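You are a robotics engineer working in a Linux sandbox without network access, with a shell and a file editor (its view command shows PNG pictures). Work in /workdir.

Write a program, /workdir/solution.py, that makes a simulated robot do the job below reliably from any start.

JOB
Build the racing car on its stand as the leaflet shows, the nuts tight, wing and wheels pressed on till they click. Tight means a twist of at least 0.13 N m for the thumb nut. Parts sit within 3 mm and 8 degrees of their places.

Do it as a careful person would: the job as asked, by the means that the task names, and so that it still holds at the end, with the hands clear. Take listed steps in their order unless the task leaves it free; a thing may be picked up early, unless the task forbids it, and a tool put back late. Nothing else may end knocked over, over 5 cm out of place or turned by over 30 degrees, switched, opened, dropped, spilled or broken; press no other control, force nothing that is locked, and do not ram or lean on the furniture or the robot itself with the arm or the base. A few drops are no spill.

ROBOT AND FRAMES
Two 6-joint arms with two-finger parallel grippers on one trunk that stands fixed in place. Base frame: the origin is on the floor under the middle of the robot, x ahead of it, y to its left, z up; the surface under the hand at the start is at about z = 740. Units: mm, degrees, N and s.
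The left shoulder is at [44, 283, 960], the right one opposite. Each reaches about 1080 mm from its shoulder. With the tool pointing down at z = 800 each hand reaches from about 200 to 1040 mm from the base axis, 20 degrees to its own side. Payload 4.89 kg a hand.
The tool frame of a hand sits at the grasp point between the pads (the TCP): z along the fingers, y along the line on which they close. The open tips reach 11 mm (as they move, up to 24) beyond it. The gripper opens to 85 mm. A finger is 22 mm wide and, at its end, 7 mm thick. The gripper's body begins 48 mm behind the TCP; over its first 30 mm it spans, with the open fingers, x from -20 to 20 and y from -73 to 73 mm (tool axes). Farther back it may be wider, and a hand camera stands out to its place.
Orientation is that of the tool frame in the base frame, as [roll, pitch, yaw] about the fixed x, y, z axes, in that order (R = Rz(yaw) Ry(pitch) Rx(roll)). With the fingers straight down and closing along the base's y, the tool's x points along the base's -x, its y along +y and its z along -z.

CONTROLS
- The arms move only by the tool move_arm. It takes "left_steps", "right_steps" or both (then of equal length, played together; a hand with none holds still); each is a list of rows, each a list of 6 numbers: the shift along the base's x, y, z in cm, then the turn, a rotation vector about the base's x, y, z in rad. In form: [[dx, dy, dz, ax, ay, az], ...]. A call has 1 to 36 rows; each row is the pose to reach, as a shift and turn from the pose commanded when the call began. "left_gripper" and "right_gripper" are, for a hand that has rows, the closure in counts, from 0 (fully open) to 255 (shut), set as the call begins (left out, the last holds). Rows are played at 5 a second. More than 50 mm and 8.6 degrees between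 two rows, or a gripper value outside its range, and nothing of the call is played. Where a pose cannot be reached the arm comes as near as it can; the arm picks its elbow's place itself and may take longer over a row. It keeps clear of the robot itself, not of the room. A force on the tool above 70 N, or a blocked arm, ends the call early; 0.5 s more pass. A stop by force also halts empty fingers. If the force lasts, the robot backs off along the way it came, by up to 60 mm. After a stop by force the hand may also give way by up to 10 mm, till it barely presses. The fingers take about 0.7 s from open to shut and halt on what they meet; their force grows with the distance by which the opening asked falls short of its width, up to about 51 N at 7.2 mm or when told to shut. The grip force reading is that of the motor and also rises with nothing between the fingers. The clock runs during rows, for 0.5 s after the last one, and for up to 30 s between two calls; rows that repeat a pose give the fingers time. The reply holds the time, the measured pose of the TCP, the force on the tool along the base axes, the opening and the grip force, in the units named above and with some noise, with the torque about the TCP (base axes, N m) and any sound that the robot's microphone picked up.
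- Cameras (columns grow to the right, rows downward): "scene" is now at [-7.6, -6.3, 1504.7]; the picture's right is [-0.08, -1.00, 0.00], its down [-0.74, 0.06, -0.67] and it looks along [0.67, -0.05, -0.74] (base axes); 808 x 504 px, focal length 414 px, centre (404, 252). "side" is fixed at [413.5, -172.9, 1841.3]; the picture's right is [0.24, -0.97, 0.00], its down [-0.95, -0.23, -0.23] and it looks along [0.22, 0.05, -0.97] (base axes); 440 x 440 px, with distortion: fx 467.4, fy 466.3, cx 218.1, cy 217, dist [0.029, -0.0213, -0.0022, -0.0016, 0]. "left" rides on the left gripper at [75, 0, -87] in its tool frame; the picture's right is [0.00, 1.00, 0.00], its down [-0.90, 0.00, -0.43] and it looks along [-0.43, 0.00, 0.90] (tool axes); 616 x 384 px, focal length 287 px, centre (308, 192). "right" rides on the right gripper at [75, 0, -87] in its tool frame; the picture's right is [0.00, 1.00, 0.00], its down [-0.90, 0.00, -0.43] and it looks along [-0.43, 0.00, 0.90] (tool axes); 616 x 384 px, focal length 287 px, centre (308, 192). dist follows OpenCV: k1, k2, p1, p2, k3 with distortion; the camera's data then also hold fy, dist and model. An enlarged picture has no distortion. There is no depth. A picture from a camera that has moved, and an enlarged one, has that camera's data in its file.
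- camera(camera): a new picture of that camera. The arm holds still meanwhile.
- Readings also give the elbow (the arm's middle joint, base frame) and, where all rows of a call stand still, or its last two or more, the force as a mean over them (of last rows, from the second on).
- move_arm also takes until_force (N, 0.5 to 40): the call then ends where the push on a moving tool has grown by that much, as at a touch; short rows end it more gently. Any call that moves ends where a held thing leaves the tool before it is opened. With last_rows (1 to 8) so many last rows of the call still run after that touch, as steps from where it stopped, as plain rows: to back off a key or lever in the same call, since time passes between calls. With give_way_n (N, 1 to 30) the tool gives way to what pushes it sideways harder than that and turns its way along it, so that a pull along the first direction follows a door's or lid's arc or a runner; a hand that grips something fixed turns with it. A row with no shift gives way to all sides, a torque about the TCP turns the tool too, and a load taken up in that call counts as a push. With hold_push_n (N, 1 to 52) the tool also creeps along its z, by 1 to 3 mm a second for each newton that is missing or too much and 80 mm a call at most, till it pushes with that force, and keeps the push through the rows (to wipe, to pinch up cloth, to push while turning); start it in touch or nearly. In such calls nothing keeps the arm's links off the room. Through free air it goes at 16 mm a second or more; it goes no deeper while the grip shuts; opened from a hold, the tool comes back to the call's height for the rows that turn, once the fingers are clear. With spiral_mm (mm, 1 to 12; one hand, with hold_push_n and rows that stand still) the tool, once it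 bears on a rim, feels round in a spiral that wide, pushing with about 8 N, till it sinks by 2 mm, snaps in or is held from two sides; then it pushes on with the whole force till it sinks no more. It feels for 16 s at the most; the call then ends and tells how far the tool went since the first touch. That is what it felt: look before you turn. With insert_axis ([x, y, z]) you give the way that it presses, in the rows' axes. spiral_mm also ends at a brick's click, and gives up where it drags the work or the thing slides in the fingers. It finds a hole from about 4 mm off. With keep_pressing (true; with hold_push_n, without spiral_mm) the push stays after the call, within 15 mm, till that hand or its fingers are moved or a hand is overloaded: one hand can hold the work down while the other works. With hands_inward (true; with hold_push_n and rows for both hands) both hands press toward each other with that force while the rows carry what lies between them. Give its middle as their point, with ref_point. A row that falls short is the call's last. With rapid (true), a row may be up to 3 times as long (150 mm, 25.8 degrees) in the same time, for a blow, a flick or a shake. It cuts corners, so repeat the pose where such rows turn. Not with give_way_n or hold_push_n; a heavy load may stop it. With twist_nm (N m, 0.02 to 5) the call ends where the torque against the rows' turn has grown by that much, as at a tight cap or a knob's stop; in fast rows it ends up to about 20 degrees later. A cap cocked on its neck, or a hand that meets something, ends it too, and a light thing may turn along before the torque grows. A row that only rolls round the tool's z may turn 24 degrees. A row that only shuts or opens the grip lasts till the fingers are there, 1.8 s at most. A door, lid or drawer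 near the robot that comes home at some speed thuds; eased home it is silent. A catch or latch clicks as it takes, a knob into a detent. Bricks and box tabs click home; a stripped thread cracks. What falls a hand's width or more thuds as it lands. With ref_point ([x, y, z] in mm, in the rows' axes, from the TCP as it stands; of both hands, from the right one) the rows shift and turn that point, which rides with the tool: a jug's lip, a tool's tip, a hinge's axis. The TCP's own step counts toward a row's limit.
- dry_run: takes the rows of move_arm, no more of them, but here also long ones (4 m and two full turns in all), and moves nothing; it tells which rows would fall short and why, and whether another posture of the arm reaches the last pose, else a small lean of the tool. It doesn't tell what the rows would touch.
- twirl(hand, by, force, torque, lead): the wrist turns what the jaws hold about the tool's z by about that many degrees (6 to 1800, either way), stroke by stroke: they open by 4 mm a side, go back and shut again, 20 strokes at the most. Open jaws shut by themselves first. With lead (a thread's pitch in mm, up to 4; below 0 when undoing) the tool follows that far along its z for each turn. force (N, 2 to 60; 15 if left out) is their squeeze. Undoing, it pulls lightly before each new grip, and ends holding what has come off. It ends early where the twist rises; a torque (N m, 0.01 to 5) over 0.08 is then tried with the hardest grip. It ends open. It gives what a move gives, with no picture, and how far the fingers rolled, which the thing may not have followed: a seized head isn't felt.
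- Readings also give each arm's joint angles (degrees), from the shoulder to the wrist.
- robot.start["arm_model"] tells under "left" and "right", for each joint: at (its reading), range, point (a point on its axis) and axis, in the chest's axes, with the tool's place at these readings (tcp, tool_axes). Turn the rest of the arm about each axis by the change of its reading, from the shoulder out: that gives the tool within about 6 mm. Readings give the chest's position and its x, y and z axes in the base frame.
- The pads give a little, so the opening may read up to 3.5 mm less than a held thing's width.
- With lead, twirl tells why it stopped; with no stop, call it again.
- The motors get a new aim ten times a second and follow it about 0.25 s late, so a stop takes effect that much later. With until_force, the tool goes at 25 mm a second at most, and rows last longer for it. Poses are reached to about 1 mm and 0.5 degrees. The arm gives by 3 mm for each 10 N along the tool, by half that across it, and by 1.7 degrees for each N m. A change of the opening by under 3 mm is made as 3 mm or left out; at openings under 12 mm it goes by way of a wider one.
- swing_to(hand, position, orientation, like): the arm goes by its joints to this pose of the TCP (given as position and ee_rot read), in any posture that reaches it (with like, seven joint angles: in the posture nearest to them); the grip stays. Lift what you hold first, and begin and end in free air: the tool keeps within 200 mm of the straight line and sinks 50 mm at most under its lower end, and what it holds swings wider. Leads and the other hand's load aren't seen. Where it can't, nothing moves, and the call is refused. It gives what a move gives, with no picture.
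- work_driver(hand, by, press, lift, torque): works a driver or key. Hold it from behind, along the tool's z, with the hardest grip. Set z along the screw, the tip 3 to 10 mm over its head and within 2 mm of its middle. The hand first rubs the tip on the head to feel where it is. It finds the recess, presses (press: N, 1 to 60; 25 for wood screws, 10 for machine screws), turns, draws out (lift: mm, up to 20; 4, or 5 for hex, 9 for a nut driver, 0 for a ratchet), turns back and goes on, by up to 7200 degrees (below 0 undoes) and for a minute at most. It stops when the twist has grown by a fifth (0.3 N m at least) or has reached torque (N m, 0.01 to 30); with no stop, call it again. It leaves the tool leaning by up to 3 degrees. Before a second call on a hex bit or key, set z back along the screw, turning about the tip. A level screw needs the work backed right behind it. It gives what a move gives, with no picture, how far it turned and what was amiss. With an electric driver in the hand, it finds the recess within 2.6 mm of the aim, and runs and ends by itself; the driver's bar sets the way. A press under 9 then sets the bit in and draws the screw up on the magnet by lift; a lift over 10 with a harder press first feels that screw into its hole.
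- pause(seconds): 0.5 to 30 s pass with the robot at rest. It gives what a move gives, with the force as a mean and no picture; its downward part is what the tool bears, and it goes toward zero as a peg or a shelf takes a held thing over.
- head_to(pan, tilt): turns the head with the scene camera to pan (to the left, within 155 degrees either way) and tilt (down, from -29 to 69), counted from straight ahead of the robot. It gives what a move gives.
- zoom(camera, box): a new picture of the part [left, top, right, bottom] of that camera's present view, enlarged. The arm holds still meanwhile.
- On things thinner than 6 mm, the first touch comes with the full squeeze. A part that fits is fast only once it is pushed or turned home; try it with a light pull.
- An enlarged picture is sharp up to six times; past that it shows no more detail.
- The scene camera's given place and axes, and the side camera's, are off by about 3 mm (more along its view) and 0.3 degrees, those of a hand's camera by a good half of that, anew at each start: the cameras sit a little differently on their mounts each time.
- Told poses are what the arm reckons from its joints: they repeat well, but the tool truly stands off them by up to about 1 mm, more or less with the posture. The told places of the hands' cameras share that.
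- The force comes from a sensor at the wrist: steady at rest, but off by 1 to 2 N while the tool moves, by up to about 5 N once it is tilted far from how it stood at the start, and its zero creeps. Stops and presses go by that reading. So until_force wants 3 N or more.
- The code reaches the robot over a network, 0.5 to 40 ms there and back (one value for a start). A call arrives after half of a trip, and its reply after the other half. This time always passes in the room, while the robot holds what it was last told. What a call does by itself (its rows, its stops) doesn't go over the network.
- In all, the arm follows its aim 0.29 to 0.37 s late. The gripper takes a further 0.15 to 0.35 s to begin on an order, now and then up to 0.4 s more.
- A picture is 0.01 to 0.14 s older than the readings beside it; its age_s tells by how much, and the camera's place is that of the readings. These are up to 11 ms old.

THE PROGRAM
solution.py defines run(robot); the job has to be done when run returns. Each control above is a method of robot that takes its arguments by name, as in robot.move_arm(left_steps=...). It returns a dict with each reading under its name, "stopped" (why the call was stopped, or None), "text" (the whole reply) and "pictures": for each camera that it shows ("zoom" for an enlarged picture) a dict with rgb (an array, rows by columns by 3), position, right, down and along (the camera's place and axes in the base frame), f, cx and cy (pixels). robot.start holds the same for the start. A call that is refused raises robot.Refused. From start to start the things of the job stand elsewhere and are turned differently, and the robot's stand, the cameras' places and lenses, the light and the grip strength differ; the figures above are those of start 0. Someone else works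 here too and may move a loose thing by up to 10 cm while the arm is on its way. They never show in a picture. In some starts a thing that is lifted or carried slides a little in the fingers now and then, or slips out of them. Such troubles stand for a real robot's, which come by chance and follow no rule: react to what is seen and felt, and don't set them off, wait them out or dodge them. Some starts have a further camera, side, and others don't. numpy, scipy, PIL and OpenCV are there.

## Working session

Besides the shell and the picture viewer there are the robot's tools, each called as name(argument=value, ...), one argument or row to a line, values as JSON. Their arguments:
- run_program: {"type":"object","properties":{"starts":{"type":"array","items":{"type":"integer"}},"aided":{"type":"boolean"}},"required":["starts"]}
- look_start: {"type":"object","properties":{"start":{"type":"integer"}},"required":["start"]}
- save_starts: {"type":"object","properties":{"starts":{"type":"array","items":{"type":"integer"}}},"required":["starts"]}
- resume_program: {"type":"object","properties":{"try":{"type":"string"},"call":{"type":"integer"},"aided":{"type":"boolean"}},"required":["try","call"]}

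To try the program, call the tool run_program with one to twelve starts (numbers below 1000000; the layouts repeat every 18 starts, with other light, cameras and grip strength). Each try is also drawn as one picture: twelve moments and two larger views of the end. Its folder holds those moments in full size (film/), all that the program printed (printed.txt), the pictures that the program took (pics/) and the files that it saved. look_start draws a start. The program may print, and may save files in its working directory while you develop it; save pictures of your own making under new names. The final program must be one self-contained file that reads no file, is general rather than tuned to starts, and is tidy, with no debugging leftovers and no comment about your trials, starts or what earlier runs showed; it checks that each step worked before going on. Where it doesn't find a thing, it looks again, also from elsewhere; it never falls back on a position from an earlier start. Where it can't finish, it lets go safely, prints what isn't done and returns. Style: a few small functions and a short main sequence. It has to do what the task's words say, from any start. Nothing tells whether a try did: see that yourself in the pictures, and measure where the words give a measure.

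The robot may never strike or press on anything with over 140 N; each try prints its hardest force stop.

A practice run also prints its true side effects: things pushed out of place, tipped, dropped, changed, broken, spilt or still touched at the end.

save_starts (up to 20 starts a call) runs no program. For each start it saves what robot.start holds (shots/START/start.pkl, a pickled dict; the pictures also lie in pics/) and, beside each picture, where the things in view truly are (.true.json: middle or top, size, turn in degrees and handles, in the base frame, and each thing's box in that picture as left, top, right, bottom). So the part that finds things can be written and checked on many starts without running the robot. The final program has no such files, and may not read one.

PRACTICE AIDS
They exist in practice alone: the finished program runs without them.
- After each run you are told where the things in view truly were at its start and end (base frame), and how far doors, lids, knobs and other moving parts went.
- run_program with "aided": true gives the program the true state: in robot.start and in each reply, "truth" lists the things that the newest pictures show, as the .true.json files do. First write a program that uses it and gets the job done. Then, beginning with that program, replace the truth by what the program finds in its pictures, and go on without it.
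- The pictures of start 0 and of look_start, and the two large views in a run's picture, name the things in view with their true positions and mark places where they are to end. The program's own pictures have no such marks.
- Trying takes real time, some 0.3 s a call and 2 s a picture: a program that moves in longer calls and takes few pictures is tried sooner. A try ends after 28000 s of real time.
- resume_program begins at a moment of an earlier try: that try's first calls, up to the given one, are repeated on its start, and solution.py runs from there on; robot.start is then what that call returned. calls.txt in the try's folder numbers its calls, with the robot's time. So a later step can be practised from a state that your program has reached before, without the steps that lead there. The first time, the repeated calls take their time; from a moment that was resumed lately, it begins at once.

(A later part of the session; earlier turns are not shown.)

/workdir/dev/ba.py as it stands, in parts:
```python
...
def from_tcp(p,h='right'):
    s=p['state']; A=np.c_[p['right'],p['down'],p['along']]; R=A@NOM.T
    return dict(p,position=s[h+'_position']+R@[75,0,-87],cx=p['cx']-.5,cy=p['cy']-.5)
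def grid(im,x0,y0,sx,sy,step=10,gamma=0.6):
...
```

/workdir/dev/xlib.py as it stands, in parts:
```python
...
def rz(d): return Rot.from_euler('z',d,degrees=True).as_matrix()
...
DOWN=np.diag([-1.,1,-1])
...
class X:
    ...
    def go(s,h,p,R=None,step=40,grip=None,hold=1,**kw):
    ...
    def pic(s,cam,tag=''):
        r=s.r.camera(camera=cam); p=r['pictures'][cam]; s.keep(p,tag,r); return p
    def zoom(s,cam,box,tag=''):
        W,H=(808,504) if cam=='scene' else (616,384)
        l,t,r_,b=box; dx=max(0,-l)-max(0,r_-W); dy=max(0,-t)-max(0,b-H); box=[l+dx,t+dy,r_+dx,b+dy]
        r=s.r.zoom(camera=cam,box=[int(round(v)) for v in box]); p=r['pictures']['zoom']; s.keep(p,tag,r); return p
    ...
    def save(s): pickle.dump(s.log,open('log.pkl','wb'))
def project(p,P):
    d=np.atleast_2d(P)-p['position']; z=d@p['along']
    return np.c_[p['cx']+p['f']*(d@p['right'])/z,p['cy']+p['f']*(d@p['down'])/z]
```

View /tmp/a.png

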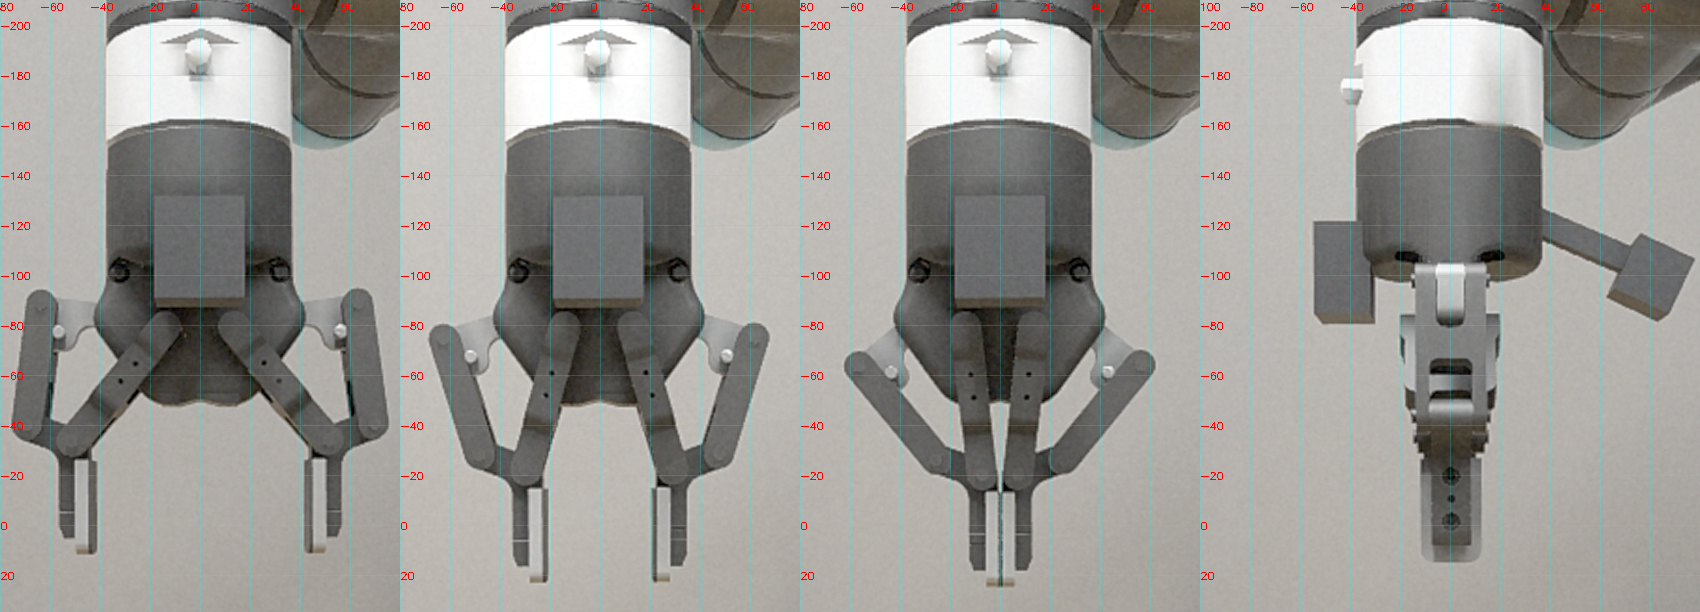

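```bash
mkdir -p /workdir/src; cd /workdir; cat > src/a_geometry.py <<'EOF'
"""Builds the racing car on its stand, step by step as its leaflet shows.

Poses are 4x4 matrices; units are mm, degrees and N. Every thing is modelled as a few convex solids. The same
models serve to find things by colour, to measure their poses by their edges, and to keep the hands clear of them.
"""
from dataclasses import dataclass
from functools import lru_cache
from itertools import product

import cv2
import numpy as np
from scipy.spatial.transform import Rotation


# ---------------------------------------------------------------- poses and solids

def shift(x=0.0, y=0.0, z=0.0):
    pose = np.eye(4)
    pose[:3, 3] = x, y, z
    return pose


def turn(axes, angles):
    pose = np.eye(4)
    pose[:3, :3] = Rotation.from_euler(axes, angles, degrees=True).as_matrix()
    return pose


def nudge(step):
    """The pose of a shift and a rotation vector (rad)."""
    pose = shift(*step[:3])
    pose[:3, :3] = Rotation.from_rotvec(step[3:]).as_matrix()
    return pose


def inverse(pose):
    return np.linalg.inv(pose)


def apply(pose, points):
    return np.asarray(points, float) @ pose[:3, :3].T + pose[:3, 3]


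def heading(pose):
    return np.degrees(np.arctan2(pose[1, 0], pose[0, 0]))


def gap(a, b):
    """The shift and the rotation vector that lead from pose a to pose b."""
    return b[:3, 3] - a[:3, 3], Rotation.from_matrix(b[:3, :3] @ a[:3, :3].T).as_rotvec()


def apart(a, b):
    """The distance and the angle between two poses."""
    move, spin = gap(a, b)
    return np.linalg.norm(move), np.degrees(np.linalg.norm(spin))


def unit(vectors):
    return vectors / np.maximum(np.linalg.norm(vectors, axis=-1, keepdims=True), 1e-9)


class Solid:
    """A convex outline swept along an axis. With low == high it is a mark on a face that looks along `facing`."""

    def __init__(self, outline, low, high, axis="z", colour=None, edges=True, facing=1):
        outline = np.array(outline, float)
        self.outline = outline[cv2.convexHull(outline.astype(np.float32), returnPoints=False).ravel()]
        self.low, self.high = sorted((low, high))
        self.roll, self.colour, self.edges, self.facing = ("xyz".index(axis) + 1) % 3, colour, edges, facing
        sides = np.roll(self.outline, -1, 0) - self.outline
        self.lengths = np.linalg.norm(sides, axis=1)
        self.along = self.place(unit(sides), 0)
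        self.outward = self.place(unit(sides[:, ::-1] * [1, -1]), 0)
        self.up = self.place(np.zeros((1, 2)), 1)[0]
        self.corners = np.vstack([self.place(self.outline, self.low), self.place(self.outline, self.high)])

    def place(self, flat, height):
        return np.roll(np.c_[flat, np.broadcast_to(height, len(flat))], self.roll, axis=1)

    def planes(self):
        normals = np.vstack([self.outward, self.up, -self.up])
        return np.c_[normals, (normals @ self.corners.T).max(1)]

    def edge_samples(self, spacing):
        """Rows of a point, the edge's direction, the normals of both faces, and whether the edge is sharp."""
        rows, flat = [], self.low == self.high
        ends = np.cumsum(self.lengths)
        count = max(int(ends[-1] / spacing), 12)
        for run in (np.arange(count) + 0.5) * ends[-1] / count:
            i = np.searchsorted(ends, run)
            foot = self.corners[i] + self.along[i] * (run - ends[i] + self.lengths[i])
            if flat:
                rows.append([*foot, *self.along[i], *self.up * self.facing, *self.up * self.facing, 1])
            else:
                rows.append([*foot, *self.along[i], *self.outward[i], *-self.up, 1])
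                rows.append([*foot + self.up * (self.high - self.low), *self.along[i], *self.outward[i], *self.up, 1])
        for i, rise in product(range(len(ends)), np.arange(spacing / 2, self.high - self.low, spacing)):
            a, b = self.outward[i - 1], self.outward[i]
            rows.append([*self.corners[i] + self.up * rise, *self.up, *a, *b, a @ b < 0.75])
        return rows


def rounded(u0, u1, v0, v1, radius, steps=4):
    arc = np.linspace(0, np.pi / 2, steps + 1)
    middles = ((u1 - radius, v1 - radius), (u0 + radius, v1 - radius), (u0 + radius, v0 + radius),
               (u1 - radius, v0 + radius))
    points = [(u + radius * np.cos(a + k * np.pi / 2), v + radius * np.sin(a + k * np.pi / 2))
              for k, (u, v) in enumerate(middles) for a in arc]
    return np.unique(np.round(points, 3), axis=0)


def box(x0, x1, y0, y1, z0, z1, colour=None, radius=0.0, **options):
    return Solid(rounded(*sorted((x0, x1)), *sorted((y0, y1)), radius), z0, z1, "z", colour, **options)


def rod(axis, u, v, radius, low, high, colour=None, **options):
    """A cylinder; u and v are the two coordinates that follow its axis in the order x, y, z."""
    outline = rounded(u - radius, u + radius, v - radius, v + radius, radius, 4 if radius < 6 else 7)
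    return Solid(outline, low, high, axis, colour, **options)


class Model:
    """The shape of a thing in its own frame."""

    def __init__(self, *solids, spacing=1.5):
        self.solids, self.spacing = solids, spacing
        self.bodies = [s for s in solids if s.high > s.low]
        planes = [s.planes() for s in self.bodies]
        self.planes = np.vstack(planes).astype(np.float32)
        self.first = np.cumsum([0] + [len(p) for p in planes[:-1]])
        self.corners = np.vstack([s.corners for s in self.bodies])
        self.low, self.high = self.corners.min(0), self.corners.max(0)
        self.middle, self.reach = (self.low + self.high) / 2, np.linalg.norm(self.high - self.low) / 2

    @lru_cache(None)
    def edges(self):
        return np.array([row for s in self.solids if s.edges for row in s.edge_samples(self.spacing)])

    def distance(self, points):
        """How far points lie outside the model at least; below zero inside."""
        heights = points.astype(np.float32) @ self.planes[:, :3].T - self.planes[:, 3]
        return np.maximum.reduceat(heights, self.first, axis=1).min(1)

    def hides(self, eye, points):
        """Which points lie behind the model as seen from the eye."""
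        rays = (points - eye).astype(np.float32)
        slope = rays @ self.planes[:, :3].T + np.float32(1e-6)
        cross = (self.planes[:, 3] - 0.05 - self.planes[:, :3] @ eye).astype(np.float32) / slope
        enter = np.maximum.reduceat(np.where(slope < 0, cross, 0), self.first, axis=1)
        leave = np.minimum.reduceat(np.where(slope > 0, cross, 1), self.first, axis=1)
        return ((np.minimum(leave, 1) - enter) * np.linalg.norm(rays, axis=1)[:, None] > 0.3).any(1)
EOF
cat > dev/dimfit.py <<'EOF'
"""Fits named dimensions of a model function, plus pose(s) and mount, to logged pictures (development only)."""
import sys, pickle; sys.path.insert(0,'/workdir/src')
from a_geometry import *
import a_geometry
NOM=np.eye(4); NOM[:3,:3]=np.c_[[0,1,0],[-.9026,0,-.4305],[-.4305,0,.9026]]; NOM[:3,:3]=Rotation.from_matrix(NOM[:3,:3]).as_matrix(); NOM[:3,3]=[75,0,-87]
def tool_of(p,h):
    A=np.c_[p['right'],p['down'],p['along']]; T=np.eye(4); T[:3,:3]=Rotation.from_matrix(A@NOM[:3,:3].T).as_matrix(); T[:3,3]=p['state'][h+'_position']; return T
def mount(e): return NOM@nudge(np.r_[e[:3],np.radians(e[3:])])
def proj(p,X): return X[:,:2]/X[:,2:]*p['f']+[p['cx']-.5,p['cy']-.5]
def visible(model,M,p,extra=None):
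    E=model.edges(); eye=inverse(M)[:3,3]; to=unit(eye-E[:,:3])
    a=(E[:,6:9]*to).sum(1)>0; b=(E[:,9:12]*to).sum(1)>0
    X=apply(M,E[:,:3]); uv=proj(p,X)
    ok=np.where(E[:,12]>0,a|b,a!=b)&(X[:,2]>20)&(uv>8).all(1)&(uv<[608,376]).all(1)
    i=np.flatnonzero(ok); i=i[~model.hides(eye,E[i,:3])]
    if extra is not None and len(i): i=i[~extra[0].hides(inverse(extra[1])[:3,3],apply(inverse(extra[1]),X[i]))]
    return i
def measure(p,M,E,reach):
    X=apply(M,E[:,:3]); uv=proj(p,X); t=unit(proj(p,apply(M,E[:,:3]+E[:,3:6]*.1))-uv); n=t[:,::-1]*[1,-1]
    sc=p['f']/X[:,2]; R=max(3,int(np.ceil(reach*np.median(sc)))); s=np.arange(-R-1,R+2,1.0)
    im=cv2.GaussianBlur(p['rgb'].astype(np.float32),(0,0),0.8); pr=0
    for k in(-2,0,2):
        g=(uv[:,None]+n[:,None]*s[None,:,None]+t[:,None]*k).astype(np.float32); pr=pr+cv2.remap(im,g[...,0],g[...,1],cv2.INTER_LINEAR)/3
    g=np.linalg.norm(pr[:,2:]-pr[:,:-2],axis=2)/2; s=s[1:-1]
    l,c,r=g[:,:-2],g[:,1:-1],g[:,2:]; pk=(c>l)&(c>=r); pos=s[1:-1]+np.where(pk,0.5*(l-r)/np.minimum(l-2*c+r,-1e-6),0)
    w=pk*c**3/(c**3+5**3)
    return uv,n,sc,pos,w
def draw(p,model,M,extra=None,gamma=.7,rot=True,color=(0,255,0)):
    im=((p['rgb']/255.)**gamma*255).astype(np.uint8); i=visible(model,M,p,extra)
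    for u,v in proj(p,apply(M,model.edges()[i,:3])): cv2.circle(im,(int(u*16),int(v*16)),14,color,-1,cv2.LINE_AA,4)
    return im[::-1,::-1,::-1] if rot else im[:,:,::-1]
def sheet(ims,cols,path='/tmp/a.png'):
    ims=list(ims)
    while len(ims)%cols: ims.append(ims[0]*0)
    cv2.imwrite(path,np.vstack([np.hstack(ims[k:k+cols]) for k in range(0,len(ims),cols)]))
class Frozen:
    """keeps the sample layout while dimensions are varied: moves samples with their solid's corners"""
    def __init__(s,model):
        s.W=[]; s.idx=[]
        for k,so in enumerate(model.solids):
            if not so.edges: continue
            P=np.array(so.edge_samples(model.spacing))[:,:3]; C=so.corners; n=len(so.outline)
            pairs=[(i,(i+1)%n) for i in range(n)]+[(n+i,n+(i+1)%n) for i in range(n)]+[(i,n+i) for i in range(n)]
            A=C[[a for a,b in pairs]]; D=C[[b for a,b in pairs]]-A
            t=np.clip(((P[:,None]-A)*D).sum(2)/np.maximum((D*D).sum(1),1e-9),0,1); j=np.linalg.norm(A+t[...,None]*D-P[:,None],axis=2).argmin(1)
            s.W.append((k,np.array(pairs)[j],t[np.arange(len(P)),j][:,None],C))
    def points(s,model):
        o=[]
        for k,pr,t,C0 in s.W:
            C=model.solids[k].corners; m=len(C)//2; n=len(C0)//2
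            C=np.vstack([C[:m][np.linalg.norm(C0[:n,None]-C[None,:m],axis=2).argmin(1)],C[m:][np.linalg.norm(C0[n:,None]-C[None,m:],axis=2).argmin(1)]])
            o.append(C[pr[:,0]]*(1-t)+C[pr[:,1]]*t)
        return np.vstack(o)
def fit(make,dims,free,views,place,x0,sig,reaches=(2,1.5,1,.7,.5,.5),dsig=1.0,extra=None,verbose=True):
    """place(x,view)->camera-from-model; x0 with prior widths sig"""
    dims=dict(dims); d0=dict(dims); x=np.array(x0,float); x0=x.copy(); sig=np.r_[sig,[dsig]*len(free)]
    for reach in reaches:
        model=make(**dims); E=model.edges(); dP=[]
        if free:
            fz=Frozen(model)
            for k in free: dP.append((fz.points(make(**{**dims,k:dims[k]+.05}))-fz.points(model))/.05)
        Js,Ps,Ws,Ss=[],[],[],[]
        for p in views:
            M=place(x,p); i=visible(model,M,p,extra(x,p) if extra else None)
            if len(i)<5: continue
            uv,n,sc,pos,w=measure(p,M,E[i],reach); J=[]
            for k in range(len(x)):
                y=x.copy(); y[k]+=.01; J.append(((proj(p,apply(place(y,p),E[i,:3]))-uv)*n).sum(1)/.01)
            for d in dP: J.append(((proj(p,apply(M,E[i,:3]+d[i]*.01))-uv)*n).sum(1)/.01)
            Js.append(np.array(J).T/sc[:,None]); Ps.append(pos/sc[:,None]); Ws.append(w); Ss.append(sc)
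        cur=np.r_[x-x0,[dims[k]-d0[k] for k in free]]; step=np.zeros(len(cur))
        for s_ in reach*np.array([.5,.5,.4,.4,.3,.3,.25,.25]):
            H=np.diag(1/sig**2); b=-cur/sig**2; inl=[]
            for J,pos,w,sc in zip(Js,Ps,Ws,Ss):
                s2=np.maximum(s_,.6/sc)[:,None]; r=pos-(J@step)[:,None]; k=w*np.exp(-.5*(r/s2)**2); tot=k.sum(1)
                W=tot/(tot+.15)/s2[:,0]**2/8; m=(k*pos).sum(1)/(tot+1e-9); H=H+(J*W[:,None]).T@J; b=b+J.T@(W*m); inl.append(np.minimum(tot,1).mean())
            step=np.linalg.solve(H,b)
        x+=step[:len(x)]
        for k,v in zip(free,step[len(x):]): dims[k]+=v
    sd=np.sqrt(np.diag(np.linalg.inv(H)))
    if verbose: print('x',x.round(2).tolist(),'inl',np.mean(inl).round(2)); print(', '.join(f"{k}={dims[k]:.2f}"+(f"(±{s:.1f})" if s>.15 else '') for k,s in zip(free,sd[len(x):])))
    return x,dims
EOF
cat > dev/fit_chassis.py <<'EOF'
from dimfit import *
D=dict(dx=88,dy=45.5,z0=40,z1=43,sp=22.5,sf=-136.5,wall=3.0,wt=50,cl=.65,ch=1.0,bx=-14,by=24,sx=-56,rx=-12,cx=28,ry=-25,mx=70,my=0,mt=57,ax=68,ay=-36,ar=7,at=61,
 p1=-74,p2=46,py=24,pr=4.5,pt=64,sr=2,st=78,g0=88.5,g1=111,gy=17.5,gt=68,h0=93,h1=107,hy0=47.5,hy1=55.5,hz0=44,hz1=66,axx=100,az=53,axr=3,ae=72.5,
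 l0=91,l1=109,ly=50,lz=46,t0=113,t1=116,ty=32,tz0=60,tz1=82,w0=116,w1=131,wy=30,wz0=84,wz1=88,wx=126,wpy=20,wpr=3,wpt=101,bpx=-128,bpy=15,bpr=2.6,bpt=66,scx=100,scy=11,scr=2.2,kx=35,ky0=46.5,ky1=54,kz=44,kz0=30,fx=60,fy=45,fz=8)
def make(**d):
    g=type('D',(),d)
    def pocket(x,y,a,b,top):
        a+=g.cl; b+=g.cl; w=g.wall
        return [box(x-a-w,x+a+w,y-b-w,y+b+w,top,top),box(x-a-w,x+a+w,y-b-w,y+b+w,g.z1,g.z1),box(x-a,x+a,y-b,y+b,g.z1,g.z1),box(x-a,x+a,y-b,y+b,top-g.ch,top-g.ch),
          *[box(x+s*(a+.1),x+s*(a+w-.1),y-b-w+.1,y+b+w-.1,g.z1,top-g.ch,edges=False) for s in(-1,1)],*[box(x-a,x+a,y+s*(b+.1),y+s*(b+w-.1),g.z1,top-g.ch,edges=False) for s in(-1,1)]]
    S=[box(-g.dx,g.dx,-g.dy,g.dy,g.z0,g.z1,radius=3),box(g.sf,-g.dx,-g.sp,g.sp,g.z0,g.z1,radius=2),box(g.dx,114,-g.sp,g.sp,g.z0,g.z1,edges=False),
       *pocket(g.bx,g.by,48,17,g.wt),*pocket(g.sx,g.ry,17,8,g.wt),*pocket(g.rx,g.ry,15,11,g.wt),*pocket(g.cx,g.ry,15,13,g.wt),*pocket(g.mx,g.my,13,22,g.mt),
       rod('z',g.ax,g.ay,g.ar,g.z1,g.at),box(g.w0,g.w1,-g.wy,g.wy,g.wz0,g.wz1,radius=1),box(-g.fx,g.fx,-g.fy,g.fy,0,g.fz,radius=4)]
    for x in(g.p1,g.p2): S+=[rod('z',x,g.py,g.pr,g.z1,g.pt),rod('z',x,g.py,g.sr,g.pt,g.st)]
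    for s in(-1,1):
        S+=[box(s*g.g0,s*g.g1,-g.gy,g.gy,g.z1,g.gt,radius=2),box(s*g.l0,s*g.l1,-g.ly,g.ly,g.z1,g.lz,radius=1),box(s*g.t0,s*g.t1,-g.ty,g.ty,g.tz0,g.tz1),
            rod('z',g.wx,s*g.wpy,g.wpr,g.wz1,g.wpt),rod('z',g.bpx,s*g.bpy,g.bpr,g.z1,g.bpt),box(-g.kx,g.kx,s*g.ky0,s*g.ky1,g.kz0,g.kz)]
        for t in(-1,1):
            S+=[box(s*g.h0,s*g.h1,t*g.hy0,t*g.hy1,g.hz0,g.hz1,radius=2),rod('y',g.az,s*g.axx,g.axr,t*g.hy1,t*g.ae),rod('z',s*g.scx,t*g.scy,g.scr,g.gt+.3,g.gt+.3)]
    return Model(*S,spacing=2.5)
def load():
    V=[]
    for p in pickle.load(open('/workdir/runs/003_start11/log.pkl','rb'))[6:]+pickle.load(open('/workdir/runs/005_start11/log.pkl','rb'))[8:]:
        if p['f']>400: p['h']=0; p['T']=tool_of(p,'right'); V.append(p)
    for p in pickle.load(open('/workdir/runs/005_start11/log.pkl','rb'))[:8]+[q for q in pickle.load(open('/workdir/runs/006_start11/log.pkl','rb')) if q['tag']=='left:chz']:
        if p['f']>400: p['h']=1; p['T']=tool_of(p,'left'); V.append(p)
    return V
def place(x,p):
    o=x[18:21]*p['h']
    return inverse(shift(*o)@p['T']@mount(x[6+6*p['h']:12+6*p['h']]))@shift(*x[:3])@turn('xyz',x[3:6])
if __name__=='__main__':
    V=load(); x0=[717,-90,740,0,0,0,.45,1.73,2.68,-.15,-.1,.166]+[0]*9; sig=[1,1,.3,.03,.03,.3]+[1.5]*3+[.2]*3+[2]*3+[.2]*3+[.7]*3
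    x,_=fit(make,D,[],V,place,x0,sig,reaches=(3,2,1))
    free=[k for k in D if k not in('z0','axx')]
    x,d=fit(make,D,free,V,place,x,sig,reaches=(2.5,2,1.5,1,.7,.5))
    pickle.dump((x,d),open('/tmp/ch.pkl','wb')); m=make(**d)
    sheet([draw(V[i],m,place(x,V[i])) for i in(11,12,13,16,-12,-11)],3)
EOF
cd dev; time python3 fit_chassis.py
```

```text
x [716.94, -90.05, 739.77, 0.02, 0.11, 0.03, 0.45, 1.8, 2.53, -0.14, -0.12, 0.16, -1.24, 1.19, -3.87, -0.01, 0.37, 0.12, -0.78, -0.26, -1.14] inl 0.55

x [716.99, -90.06, 740.15, -0.01, 0.06, 0.03, 0.36, 1.79, 2.68, -0.15, -0.1, 0.17, -2.04, 0.85, -3.35, -0.05, 0.51, 0.13, -0.83, -0.16, -0.72] inl 0.61
dx=87.80, dy=45.60, z1=42.96, sp=22.80, sf=-136.66, wall=3.09, wt=49.81, cl=0.44, ch=1.14, bx=-13.97, by=23.97, sx=-55.95, rx=-11.95, cx=28.05, ry=-25.00, mx=70.04, my=-0.02, mt=55.80, ax=69.03, ay=-36.95, ar=6.43, at=58.57, p1=-72.97, p2=45.04, py=23.97, pr=4.14, pt=64.86, sr=1.93, st=76.02, g0=88.32, g1=111.33, gy=17.66, gt=67.43, h0=92.99, h1=106.86, hy0=46.51, hy1=55.42, hz0=44.14, hz1=66.59, az=55.81, axr=2.99, ae=70.48, l0=91.13, l1=108.83, ly=49.81, lz=47.14, t0=111.77, t1=114.26, ty=30.78, tz0=63.51, tz1=87.39, w0=114.15, w1=129.78, wy=28.96, wz0=87.57, wz1=89.73, wx=123.96, wpy=21.99, wpr=2.75, wpt=100.02, bpx=-127.90, bpy=14.99, bpr=2.76, bpt=66.04, scx=100.17, scy=11.01, scr=1.64, kx=34.78, ky0=46.76, ky1=54.34, kz=42.53, kz0=28.09, fx=60.39, fy=47.88, fz=8.28
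real	0m20.146s
user	0m30.083s
sys	0m0.526s
```

View /tmp/a.png

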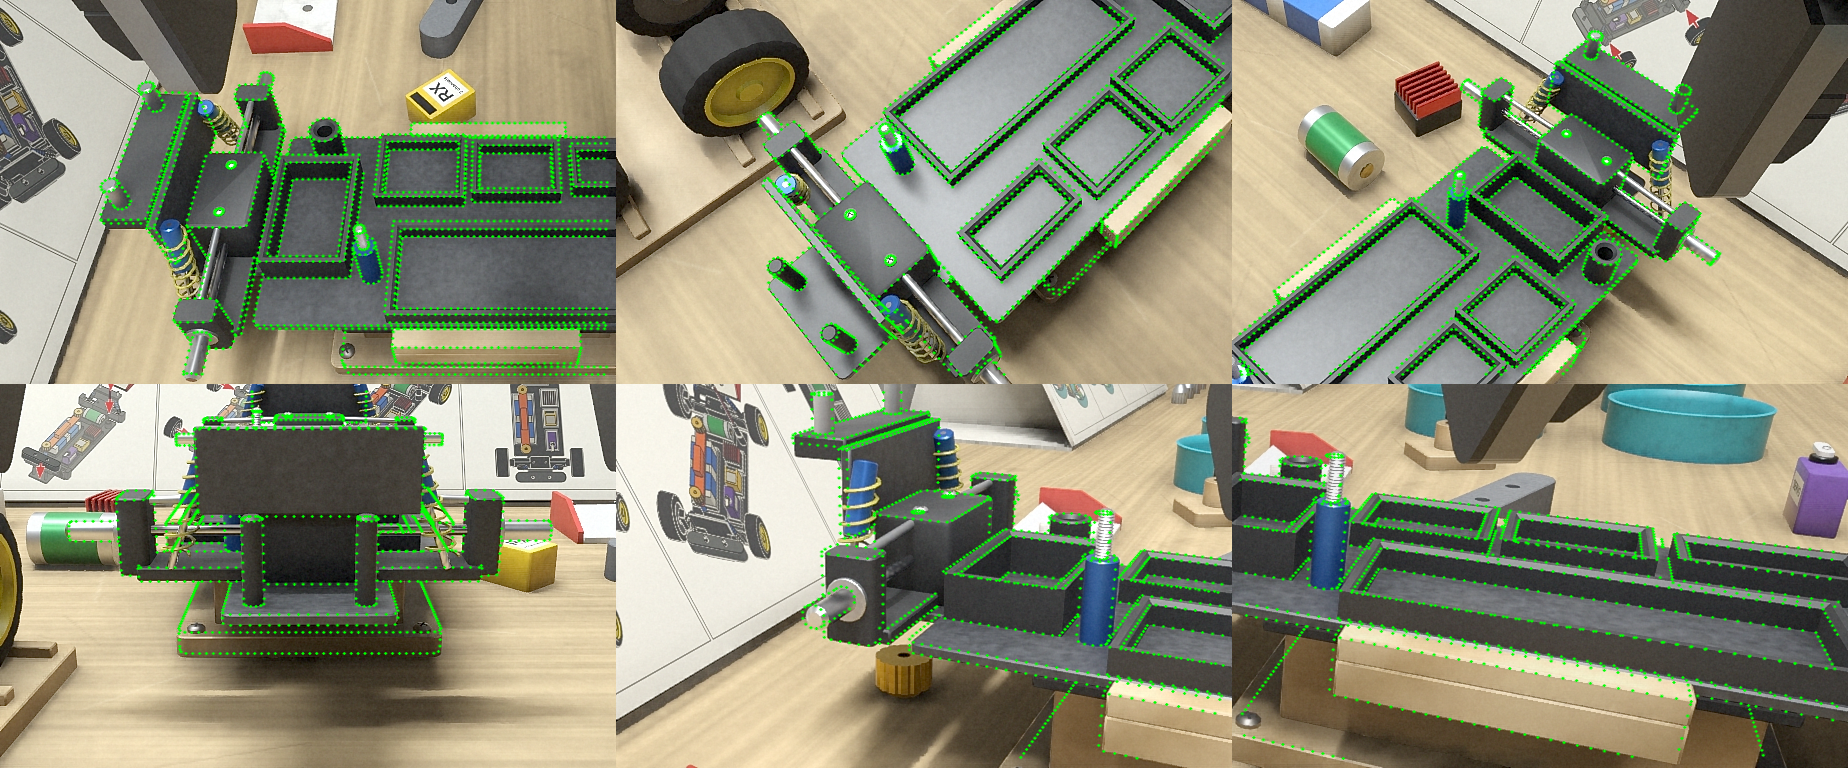

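```bash
cd /workdir
cat > dev/fit_parts.py <<'EOF'
from dimfit import *
L=pickle.load(open('/workdir/runs/006_start11/log.pkl','rb'))
E={'right':[.36,1.79,2.68,-.15,-.1,.17],'left':[-2.04,.85,-3.35,-.05,.51,.13]}
def G(d): return type('D',(),d)
def ctrl(**d):
    g=G(d); return Model(box(-g.a,g.a,-g.b,g.b,0,g.h,radius=1.5),*[box(-g.fa,g.fa,k*g.p-g.t,k*g.p+g.t,g.h,g.H) for k in range(-3,4)])
def rx(**d):
    g=G(d); return Model(box(-g.a,g.a,-g.b,g.b,0,g.h,radius=1.5),box(g.s0,g.s1,-g.sb,g.sb,g.h+.3,g.h+.3),box(g.l0,g.l1,-g.sb,g.sb,g.h,g.h))
def servo(**d):
    g=G(d); return Model(box(-g.a,g.a,-g.b,g.b,0,g.h,radius=1.5),rod('z',g.dx,0,g.dr,g.h,g.h1),box(g.x0,g.x1,-g.hb,g.hb,g.h1,g.h2,radius=2.8))
def motor(**d):
    g=G(d); return Model(rod('y',13,0,g.r,-g.a,g.a),rod('y',13,0,g.r+.15,-g.gr,g.gr),rod('y',13,0,g.nr,-g.n,g.n))
def bumper(**d):
    g=G(d); return Model(box(-g.a,g.a,-g.b,g.b,0,g.h,radius=9),*[rod('z',0,s*g.y,g.r,g.h,g.h) for s in(-1,1)])
def wing(**d):
    g=G(d); return Model(box(g.x0,g.x1,-g.y0,g.y0,0,g.t),Solid([(0,g.x1),(g.t,g.x1),(g.fz,g.fx),(g.fz-3,g.fx)],-g.y0,g.y0,'y'),box(g.r0,g.r1,-g.rb,g.rb,g.t,g.rh,radius=1),
      *[Solid([(0,g.e0),(g.ez0,g.e0),(g.ez,g.em),(g.ez,g.e1),(0,g.e1)],s*g.y0,s*g.y1,'y') for s in(-1,1)],*[rod('z',0,s*22,g.r,g.t,g.t) for s in(-1,1)])
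def nut(**d):
    g=G(d); return Model(rod('z',0,0,g.r,g.z0,g.z1),rod('z',0,0,g.hr,g.z1,g.z1))
def wheel(**d):
    g=G(d); return Model(rod('y',0,0,g.r,-g.w,g.w),rod('y',0,0,g.r2,-g.w2,g.w2),rod('y',0,0,g.ri,g.w2,g.w2),rod('y',0,0,g.br,0,g.bw))
def batt(**d):
    g=G(d); return Model(box(-g.a,g.a,-g.b,g.b,0,g.h,radius=2),*[box(s*g.b0,s*g.b1,-g.b-.1,g.b+.1,1.5,g.h+.1) for s in(-1,1)])
def strap(**d):
    g=G(d); return Model(box(-g.a,g.a,-g.b,g.b,0,g.t,radius=3),box(-g.ra,g.ra,-g.rb,g.rb,g.t,g.h,radius=1.5),*[rod('z',s*g.x,0,g.r,g.t,g.t) for s in(-1,1)])
J=[('finned controller',ctrl,dict(a=15,b=13,h=14,H=23,fa=14,p=3.8,t=.7),(830,18,740,165)),
('small receiver',rx,dict(a=15,b=11,h=18,s0=8.7,s1=13.7,sb=8.7,l0=-12.3,l1=5.2),(742,-185,740,41)),
('steering servo',servo,dict(a=17,b=8,h=28,dx=-8,dr=5.3,h1=31,h2=33.5,x0=-23,x1=-3,hb=3),(604,-342,740,88)),
('car motor',motor,dict(r=12.9,a=20.7,gr=13.5,nr=4,n=22),(771,25,740,-3)),
('front bumper',bumper,dict(a=10,b=46,h=16,y=15,r=3.2),(734,-273,740,-20)),
('rear wing',wing,dict(x0=-16,x1=14,y0=52,y1=55,t=4,fz=13,fx=28,r0=-14,r1=14,rb=4.5,rh=18,e0=-16,e1=30,ez0=6,ez=20,em=8,r=3),(826,-289.4,740,3)),
('thumb nut',nut,dict(r=9.3,z0=2,z1=13,hr=2.2),(594,-195,740,0)),
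('racing wheel',wheel,dict(r=28,w=9,r2=25.5,w2=12,ri=19,br=7,bw=12.3),(621,20,776,-4)),
('car battery',batt,dict(a=48,b=17,h=22,b0=7.5,b1=37),(835,137,740,96)),
('battery strap',strap,dict(a=66,b=8,t=3,ra=24,rb=5,h=15,x=59,r=2.6),(977,178,740,-2))]
ims=[]
for name,make,D,p0 in J:
    V=[p for p in L if p['tag'].endswith(name)]; h=V[0]['tag'].split(':')[0]; o=np.array([-.83,-.16,-.72])*(h=='left')
    for k,p in enumerate(V): p['C']=inverse(shift(*o)@tool_of(p,h)@mount(E[h])); p['k']=k
    place=lambda x,p: p['C']@shift(*x[:3])@turn('z',x[3])@shift(*(x[4+3*p['k']:7+3*p['k']]))
    x0=list(p0)+[0]*9; sig=[2,2,.2 if 'wheel' not in name else 1,2]+[.12]*9
    print(name,end=' '); x,_=fit(make,D,[],V,place,x0,sig,reaches=(3,2),verbose=False)
    x,d=fit(make,D,list(D),V,place,x,sig,reaches=(2.5,2,1.5,1,.7,.5))
    k=2 if name in('rear wing','racing wheel','battery strap') else 1
    ims.append(cv2.resize(draw(V[k],make(**d),place(x,V[k]),gamma=.8),None,fx=.6,fy=.6,interpolation=cv2.INTER_AREA))
sheet(ims,4)
EOF
cd dev; time python3 fit_parts.py | sed 's/, -\?0\.[0-9]*, -\?0\.[0-9]*, -\?0\.[0-9]*, -\?0\.[0-9]*, -\?0\.[0-9]*, -\?0\.[0-9]*\]/]/'
```

```text
finned controller x [830.05, 17.66, 739.96, 165.25, 0.06, -0.05, 0.01] inl 0.58
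a=14.95, b=12.91, h=14.08, H=22.75, fa=13.64, p=3.84, t=0.89
small receiver x [742.15, -185.39, 740.17, 40.94, 0.02, -0.23, -0.01] inl 0.78
a=14.85, b=10.81, h=18.45, s0=8.49, s1=13.58, sb=8.54, l0=-11.96, l1=5.13
steering servo x [604.53, -338.68, 740.12, 88.06, 0.02, 0.01, 0.0] inl 0.76
a=16.95, b=7.87, h=27.40, dx=-8.03, dr=5.28, h1=30.99, h2=33.30, x0=-22.93, x1=-2.92, hb=3.08
car motor x [771.13, 24.67, 740.07, -3.04, -0.18, -0.1, -0.04] inl 0.81
r=12.90, a=20.65, gr=13.78, nr=4.19, n=21.97
front bumper x [733.9, -273.03, 740.19, -20.03, 0.11, -0.05, 0.0] inl 0.86
a=10.05, b=46.00, h=16.34, y=15.02, r=3.20
rear wing x [826.5, -289.72, 739.84, 2.71, -0.06, 0.03, 0.01] inl 0.69
x0=-16.95, x1=14.97, y0=51.98, y1=55.02, t=4.04, fz=11.95, fx=27.56, r0=-14.86, r1=14.63, rb=4.83, rh=15.94, e0=-17.03, e1=28.95, ez0=7.17(±0.2), ez=20.14, em=6.10(±0.3), r=3.10
thumb nut x [593.92, -195.49, 740.04, -0.35, 0.03, 0.07, 0.01] inl 0.7
r=9.48, z0=2.88(±0.3), z1=12.92(±0.2), hr=2.20
racing wheel x [621.1, 20.43, 775.95, -4.08, -0.03, 0.11, 0.01] inl 0.48
r=27.61, w=10.49, r2=25.96, w2=11.89, ri=18.90, br=7.03, bw=11.85(±0.2)
car battery x [834.65, 136.88, 739.48, 96.12, -0.03, -0.26, -0.03] inl 0.64
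a=47.70, b=16.82, h=21.88, b0=7.42, b1=36.58
battery strap x [976.21, 177.7, 740.13, -1.99, 0.07, -0.01, 0.02] inl 0.72
a=66.18, b=7.98, t=3.26, ra=21.82, rb=5.76, h=14.20(±0.2), x=59.14, r=2.55
real	0m3.135s
user	0m3.224s
sys	0m0.100s
```

View /tmp/a.png

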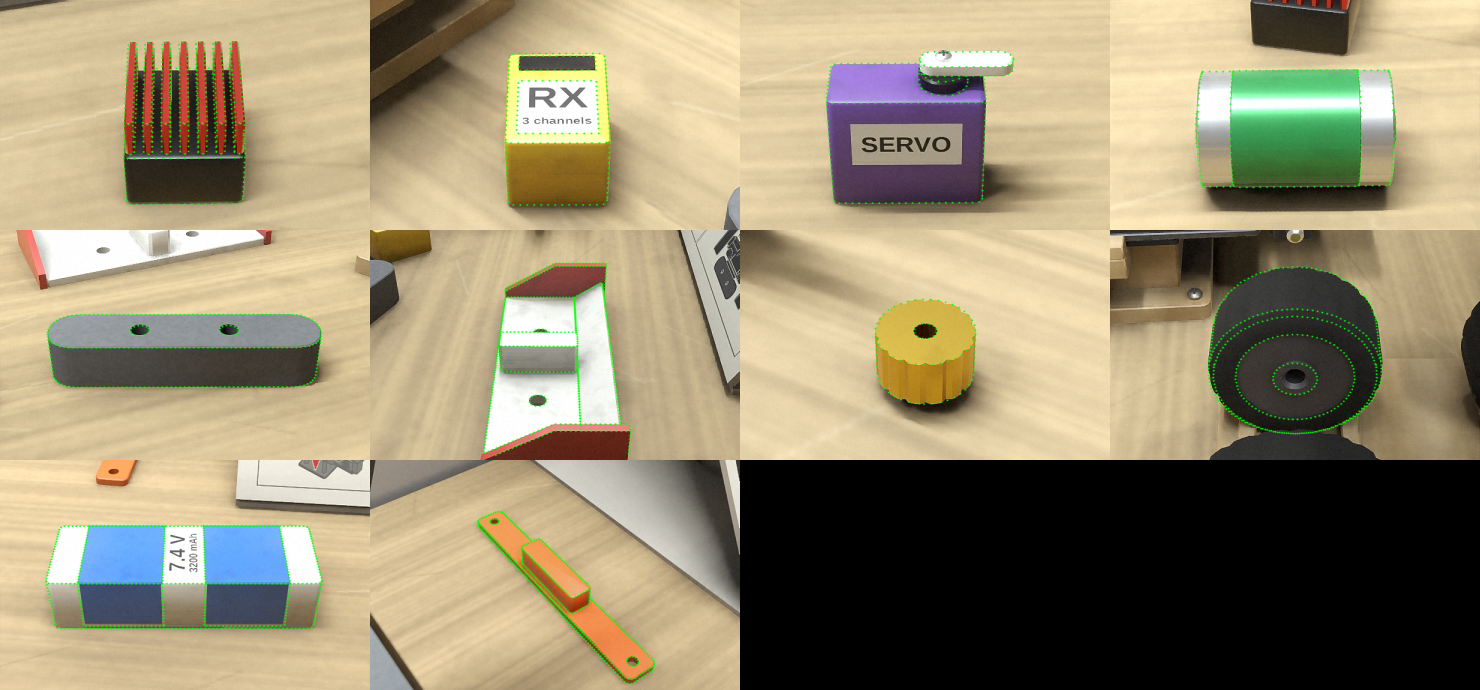

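```bash
cd /workdir
cat > dev/e1.py <<'EOF'
def tip(w): return 11+np.sqrt(57.5**2-(w/2-5.5)**2)-44
def cnt(w): return int(round(255*(1-w/85.2)))
def run(robot):
    x=X(robot); O=np.array([717,-90,740.]); h='right'
    def rep(tag):
        l=x.last; extra=[t for t in l['text'].split('\n') if not t.startswith(('left','right','chest','head','t:'))]
        print(tag,(np.array(l['right_position'])-O).round(1),l['right_ee_rot'],'F',l['right_contact_force'],'T',l['right_wrist_torque'],'w',l['right_opening'],l['right_grip_force'],extra)
    def shot(P,half=60):
        p=robot.start['pictures']['scene']; u,v=project(p,P)[0]; x.zoom('scene',[u-half,v-half*.62,u+half,v+half*.62],'scene')
        print('   ',[(t['name'],t['centre'],t['yaw'],t['tilt']) for t in x.log[-1]['truth'] if t['name'] in('car chassis',) or np.linalg.norm(np.array(t['centre'])-P)<45])
    for hh in('left','right'):
        for b in ([130,215,270,302],[346,215,486,302]): x.zoom(hh,b,hh+':fing')
    x.go('left',[520,380,1080])
    x.go(h,O+[-113,-10,170],DOWN,grip=255)
    for name,P in (('tower',[-113,-18,87.4]),('shock',[-108,-36,72]),('axle',[-100,-67,59])):
        x.go(h,O+[P[0],P[1],135],DOWN); x.go(h,O+P+[0,0,tip(0)-9],until_force=4,hold=0); rep(name); x.go(h,O+[P[0],P[1],150])
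    # wheel
    W=np.array([621.1,20.43,776]); R=rz(90-4.08)@DOWN
    x.go(h,W+[0,0,130],R,grip=cnt(68)); x.go(h,W+[0,0,10],hold=2,step=25); x.go(h,W+[0,0,10],grip=255,hold=6); rep('grip'); x.go(h,W+[0,0,130])
    print(robot.camera(camera='right').keys()); x.pic(h,'wheel')
    A=O+[-100,-70.5-12,56+10]; R=rz(90)@DOWN
    x.go(h,A+[0,-10,100],R); x.go(h,A+[0,-4,0],R,hold=2); x.go(h,A+[0,-4,0],R,hold=2); rep('before'); shot(A)
    for k in range(10):
        x.go(h,x.pose(h)[0]*[0,1,0]+A*[1,0,1]+[0,3,0],R,hold=3,step=2); rep('push')
        if abs(x.last['right_contact_force'][1])>30: break
    shot(A); x.go(h,x.pose(h)[0]+[0,-2,0],grip=cnt(68),hold=5); x.go(h,A+[0,14,130]); shot(A)
    # wing
    G=np.array([826.5,-289.72,740]); R=rz(2.71)@DOWN; dz=5.5+tip(10)
    x.go(h,G+[0,0,160],R,grip=cnt(22)); x.go(h,G+[0,0,dz+20],hold=2); x.go(h,G+[0,0,dz],hold=2); x.go(h,G+[0,0,dz],grip=255,hold=5); rep('grip'); x.go(h,G+[0,0,170]); x.pic(h,'wing')
    A=O+[124,0,90+dz]; x.go(h,A+[0,0,50],DOWN); x.go(h,A+[0,0,13],DOWN,hold=2); x.go(h,A+[0,0,13],DOWN,hold=2); rep('before')
    for k in range(10):
        x.go(h,x.pose(h)[0]*[0,0,1]+A*[1,1,0]+[0,0,-3],DOWN,hold=3,step=2); rep('push')
        if abs(x.last['right_contact_force'][2])>30: break
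    shot(A); x.go(h,x.pose(h)[0]+[0,0,6],grip=cnt(22),hold=5); x.go(h,A+[0,0,80]); shot(A-[0,0,30])
    # nut
    G=np.array([593.92,-195.49,740]); dz=4+tip(19)
    x.go(h,G+[0,0,160],DOWN,grip=cnt(30)); x.go(h,G+[0,0,dz+20],hold=2); x.go(h,G+[0,0,dz],hold=2); x.go(h,G+[0,0,dz],grip=255,hold=5); rep('grip'); x.go(h,G+[0,0,150]); x.pic(h,'nut')
    A=O+[-73,24,76+dz]; x.go(h,A+[0,0,40],DOWN); x.go(h,A+[0,0,5],DOWN,hold=2); x.go(h,A+[0,0,5],DOWN,hold=2); rep('before')
    x.go(h,A+[0,0,-12],until_force=4,hold=0,step=1.5); rep('touch')
    for k in range(4):
        x.last=robot.twirl(hand=h,by=720,force=15,torque=0.2,lead=0.7); rep('twirl'); print(x.last['right_joint angles']); shot(A-[0,0,25],40)
    x.go(h,A+[0,0,80]); shot(A-[0,0,25],40)
    x.save()
EOF
cat dev/xlib.py dev/e1.py > solution.py
```

```text
(no output)
```

run_program(
  starts=[11],
  aided=true,
)

```text
start 11: the program ran to its end; ended at 105 s after 77 calls; force stops 0; side effects: none; picture: runs/007_start11/film.png
truly, at the start (base frame, mm): car battery middle [835.0, 137.0, 751.0], turned 6.0 degrees; finned controller middle [830.0, 18.0, 751.0], turned 75.0 degrees; small receiver middle [742.0, -185.0, 749.0], turned -49.0 degrees; steering servo middle [604.0, -342.0, 757.0], turned -2.0 degrees; car motor middle [771.0, 25.0, 753.0], turned 87.0 degrees; battery strap middle [977.0, 178.0, 747.0], turned -92.0 degrees; front bumper middle [734.0, -273.0, 748.0], turned -110.0 degrees; aerial tube middle [768.0, -394.0, 808.0], turned -62.0 degrees; racing wheel middle [542.0, 94.0, 776.0], turned -4.0 degrees; racing wheel middle [537.0, 27.0, 776.0], turned 176.0 degrees; racing wheel middle [626.0, 88.0, 776.0], turned -4.0 degrees; racing wheel middle [621.0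, 20.0, 776.0], turned 176.0 degrees; thumb nut middle [594.0, -195.0, 746.0], turned 29.0 degrees; rear wing middle [833.0, -289.0, 750.0], turned -87.0 degrees; wheel board middle [580.0, 57.0, 746.0], turned -94.0 degrees; car chassis middle [714.0, -90.0, 811.0], turned -90.0 degrees
truly, at the end (base frame, mm): car battery middle [835.0, 137.0, 751.0], turned 6.0 degrees; finned controller middle [830.0, 18.0, 751.0], turned 75.0 degrees; small receiver middle [742.0, -185.0, 749.0], turned -49.0 degrees; steering servo middle [604.0, -342.0, 757.0], turned -2.0 degrees; car motor middle [771.0, 25.0, 753.0], turned 87.0 degrees; battery strap middle [977.0, 178.0, 747.0], turned -92.0 degrees; front bumper middle [734.0, -273.0, 748.0], turned -110.0 degrees; aerial tube middle [768.0, -394.0, 808.0], turned -62.0 degrees; racing wheel middle [542.0, 94.0, 776.0], turned -4.0 degrees; racing wheel middle [537.0, 27.0, 776.0], turned 176.0 degrees; racing wheel middle [626.0, 88.0, 776.0], turned -4.0 degrees; racing wheel middle [566.0, -212.0, 752.0], turned -175.0 degrees; thumb nut middle [597.0, -171.0, 749.0], turned 17.0 degrees; rear wing middle [823.0, -98.0, 811.0], turned -100.0 degrees; car chassis middle [753.0, -89.0, 812.0], turned -94.0 degrees; wheel board middle [580.0, 57.0, 746.0], turned -94.0 degrees
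truly, parts that move: brown mailer right inner wall turns from 90 (shut) to 0 (open) degrees: -0 at the start, -0 to -0 on the way, -0 at the end
0 45.9 []
push [ 1.241e+02 -1.000e-01  1.066e+02] [179.9, 0.0, -179.9] F [1.1, -1.0, 3.1] T [0.0, -0.17, 0.03] w 10.0 45.6 []
push [ 1.233e+02 -1.000e-01  1.031e+02] [179.9, 0.0, -179.9] F [0.9, -0.9, 2.6] T [0.02, -0.13, 0.03] w 10.0 46.0 []
    [('rear wing', [847.0, -90.0, 823.0], -90.0, 0), ('car chassis', [730.0, -89.0, 828.0], -91.0, 21)]
    [('rear wing', [826.0, -95.0, 811.0], -94.0, 15), ('car chassis', [753.0, -89.0, 812.0], -93.0, 2)]
STOP stopped in row 4 (right hand): the held thing left the tool; the commanded pose is now the measured one
grip [-121.2 -105.4   32.3] [179.8, 0.5, 179.8] F [0.5, -0.6, 2.3] T [-0.03, 0.03, -0.01] w 26.5 33.7 ['stopped in row 4 (right hand): the held thing left the tool; the commanded pose is now the measured one']
before [-74.3  24.9 112.2] [179.7, 0.1, 180.0] F [-6.1, -0.3, 17.4] T [0.24, 0.1, 0.1] w 26.5 33.0 []
STOP stopped in row 3 (right hand): the force on the tool changed by as much as was asked; the commanded pose now lies on the row's line, as far along as the tool got
touch [-72.5  24.5 114.5] [179.5, 0.3, 179.9] F [1.4, -1.6, 7.0] T [0.18, -0.05, -0.04] w 26.5 33.1 ["stopped in row 3 (right hand): the force on the tool changed by as much as was asked; the commanded pose now lies on the row's line, as far along as the tool got"]
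twirl [-73.   24.3 114.9] [-179.9, -0.1, 179.9] F [0.0, 0.1, 0.9] T [0.04, -0.05, 0.0] w 26.5 33.5 ['fingers rolled: 0.0', 'strokes: 0', 'stopped: the jaws are shut, and hold nothing']
[19.9, 34.5, 0.0, 88.4, 122.8, 90.1, 20.0]
    [('car chassis', [753.0, -89.0, 812.0], -94.0, 2)]
twirl [-73.   24.3 114.9] [-179.9, -0.1, 179.9] F [-0.4, 0.2, 0.7] T [0.01, -0.09, -0.01] w 26.5 33.4 ['fingers rolled: 0.0', 'strokes: 0', 'stopped: the jaws are shut, and hold nothing']
[19.9, 34.5, 0.0, 88.3, 122.8, 90.0, 20.0]
    [('car chassis', [753.0, -89.0, 812.0], -94.0, 2)]
twirl [-73.   24.3 114.9] [-179.9, -0.1, 179.9] F [-0.4, -0.3, 0.9] T [0.07, -0.09, -0.01] w 26.5 33.4 ['fingers rolled: 0.0', 'strokes: 0', 'stopped: the jaws are shut, and hold nothing']
[19.9, 34.5, 0.0, 88.3, 122.8, 90.1, 20.0]
    [('car chassis', [753.0, -89.0, 812.0], -94.0, 2)]
twirl [-73.   24.3 114.9] [-179.9, -0.1, 179.9] F [-0.4, 0.2, 0.7] T [0.01, -0.08, 0.0] w 26.5 33.7 ['fingers rolled: 0.0', 'strokes: 0', 'stopped: the jaws are shut, and hold nothing']
[19.9, 34.5, 0.0, 88.3, 122.8, 90.1, 20.0]
    [('car chassis', [753.0, -89.0, 812.0], -94.0, 2)]
    [('car chassis', [753.0, -89.0, 812.0], -94.0, 2)]
```

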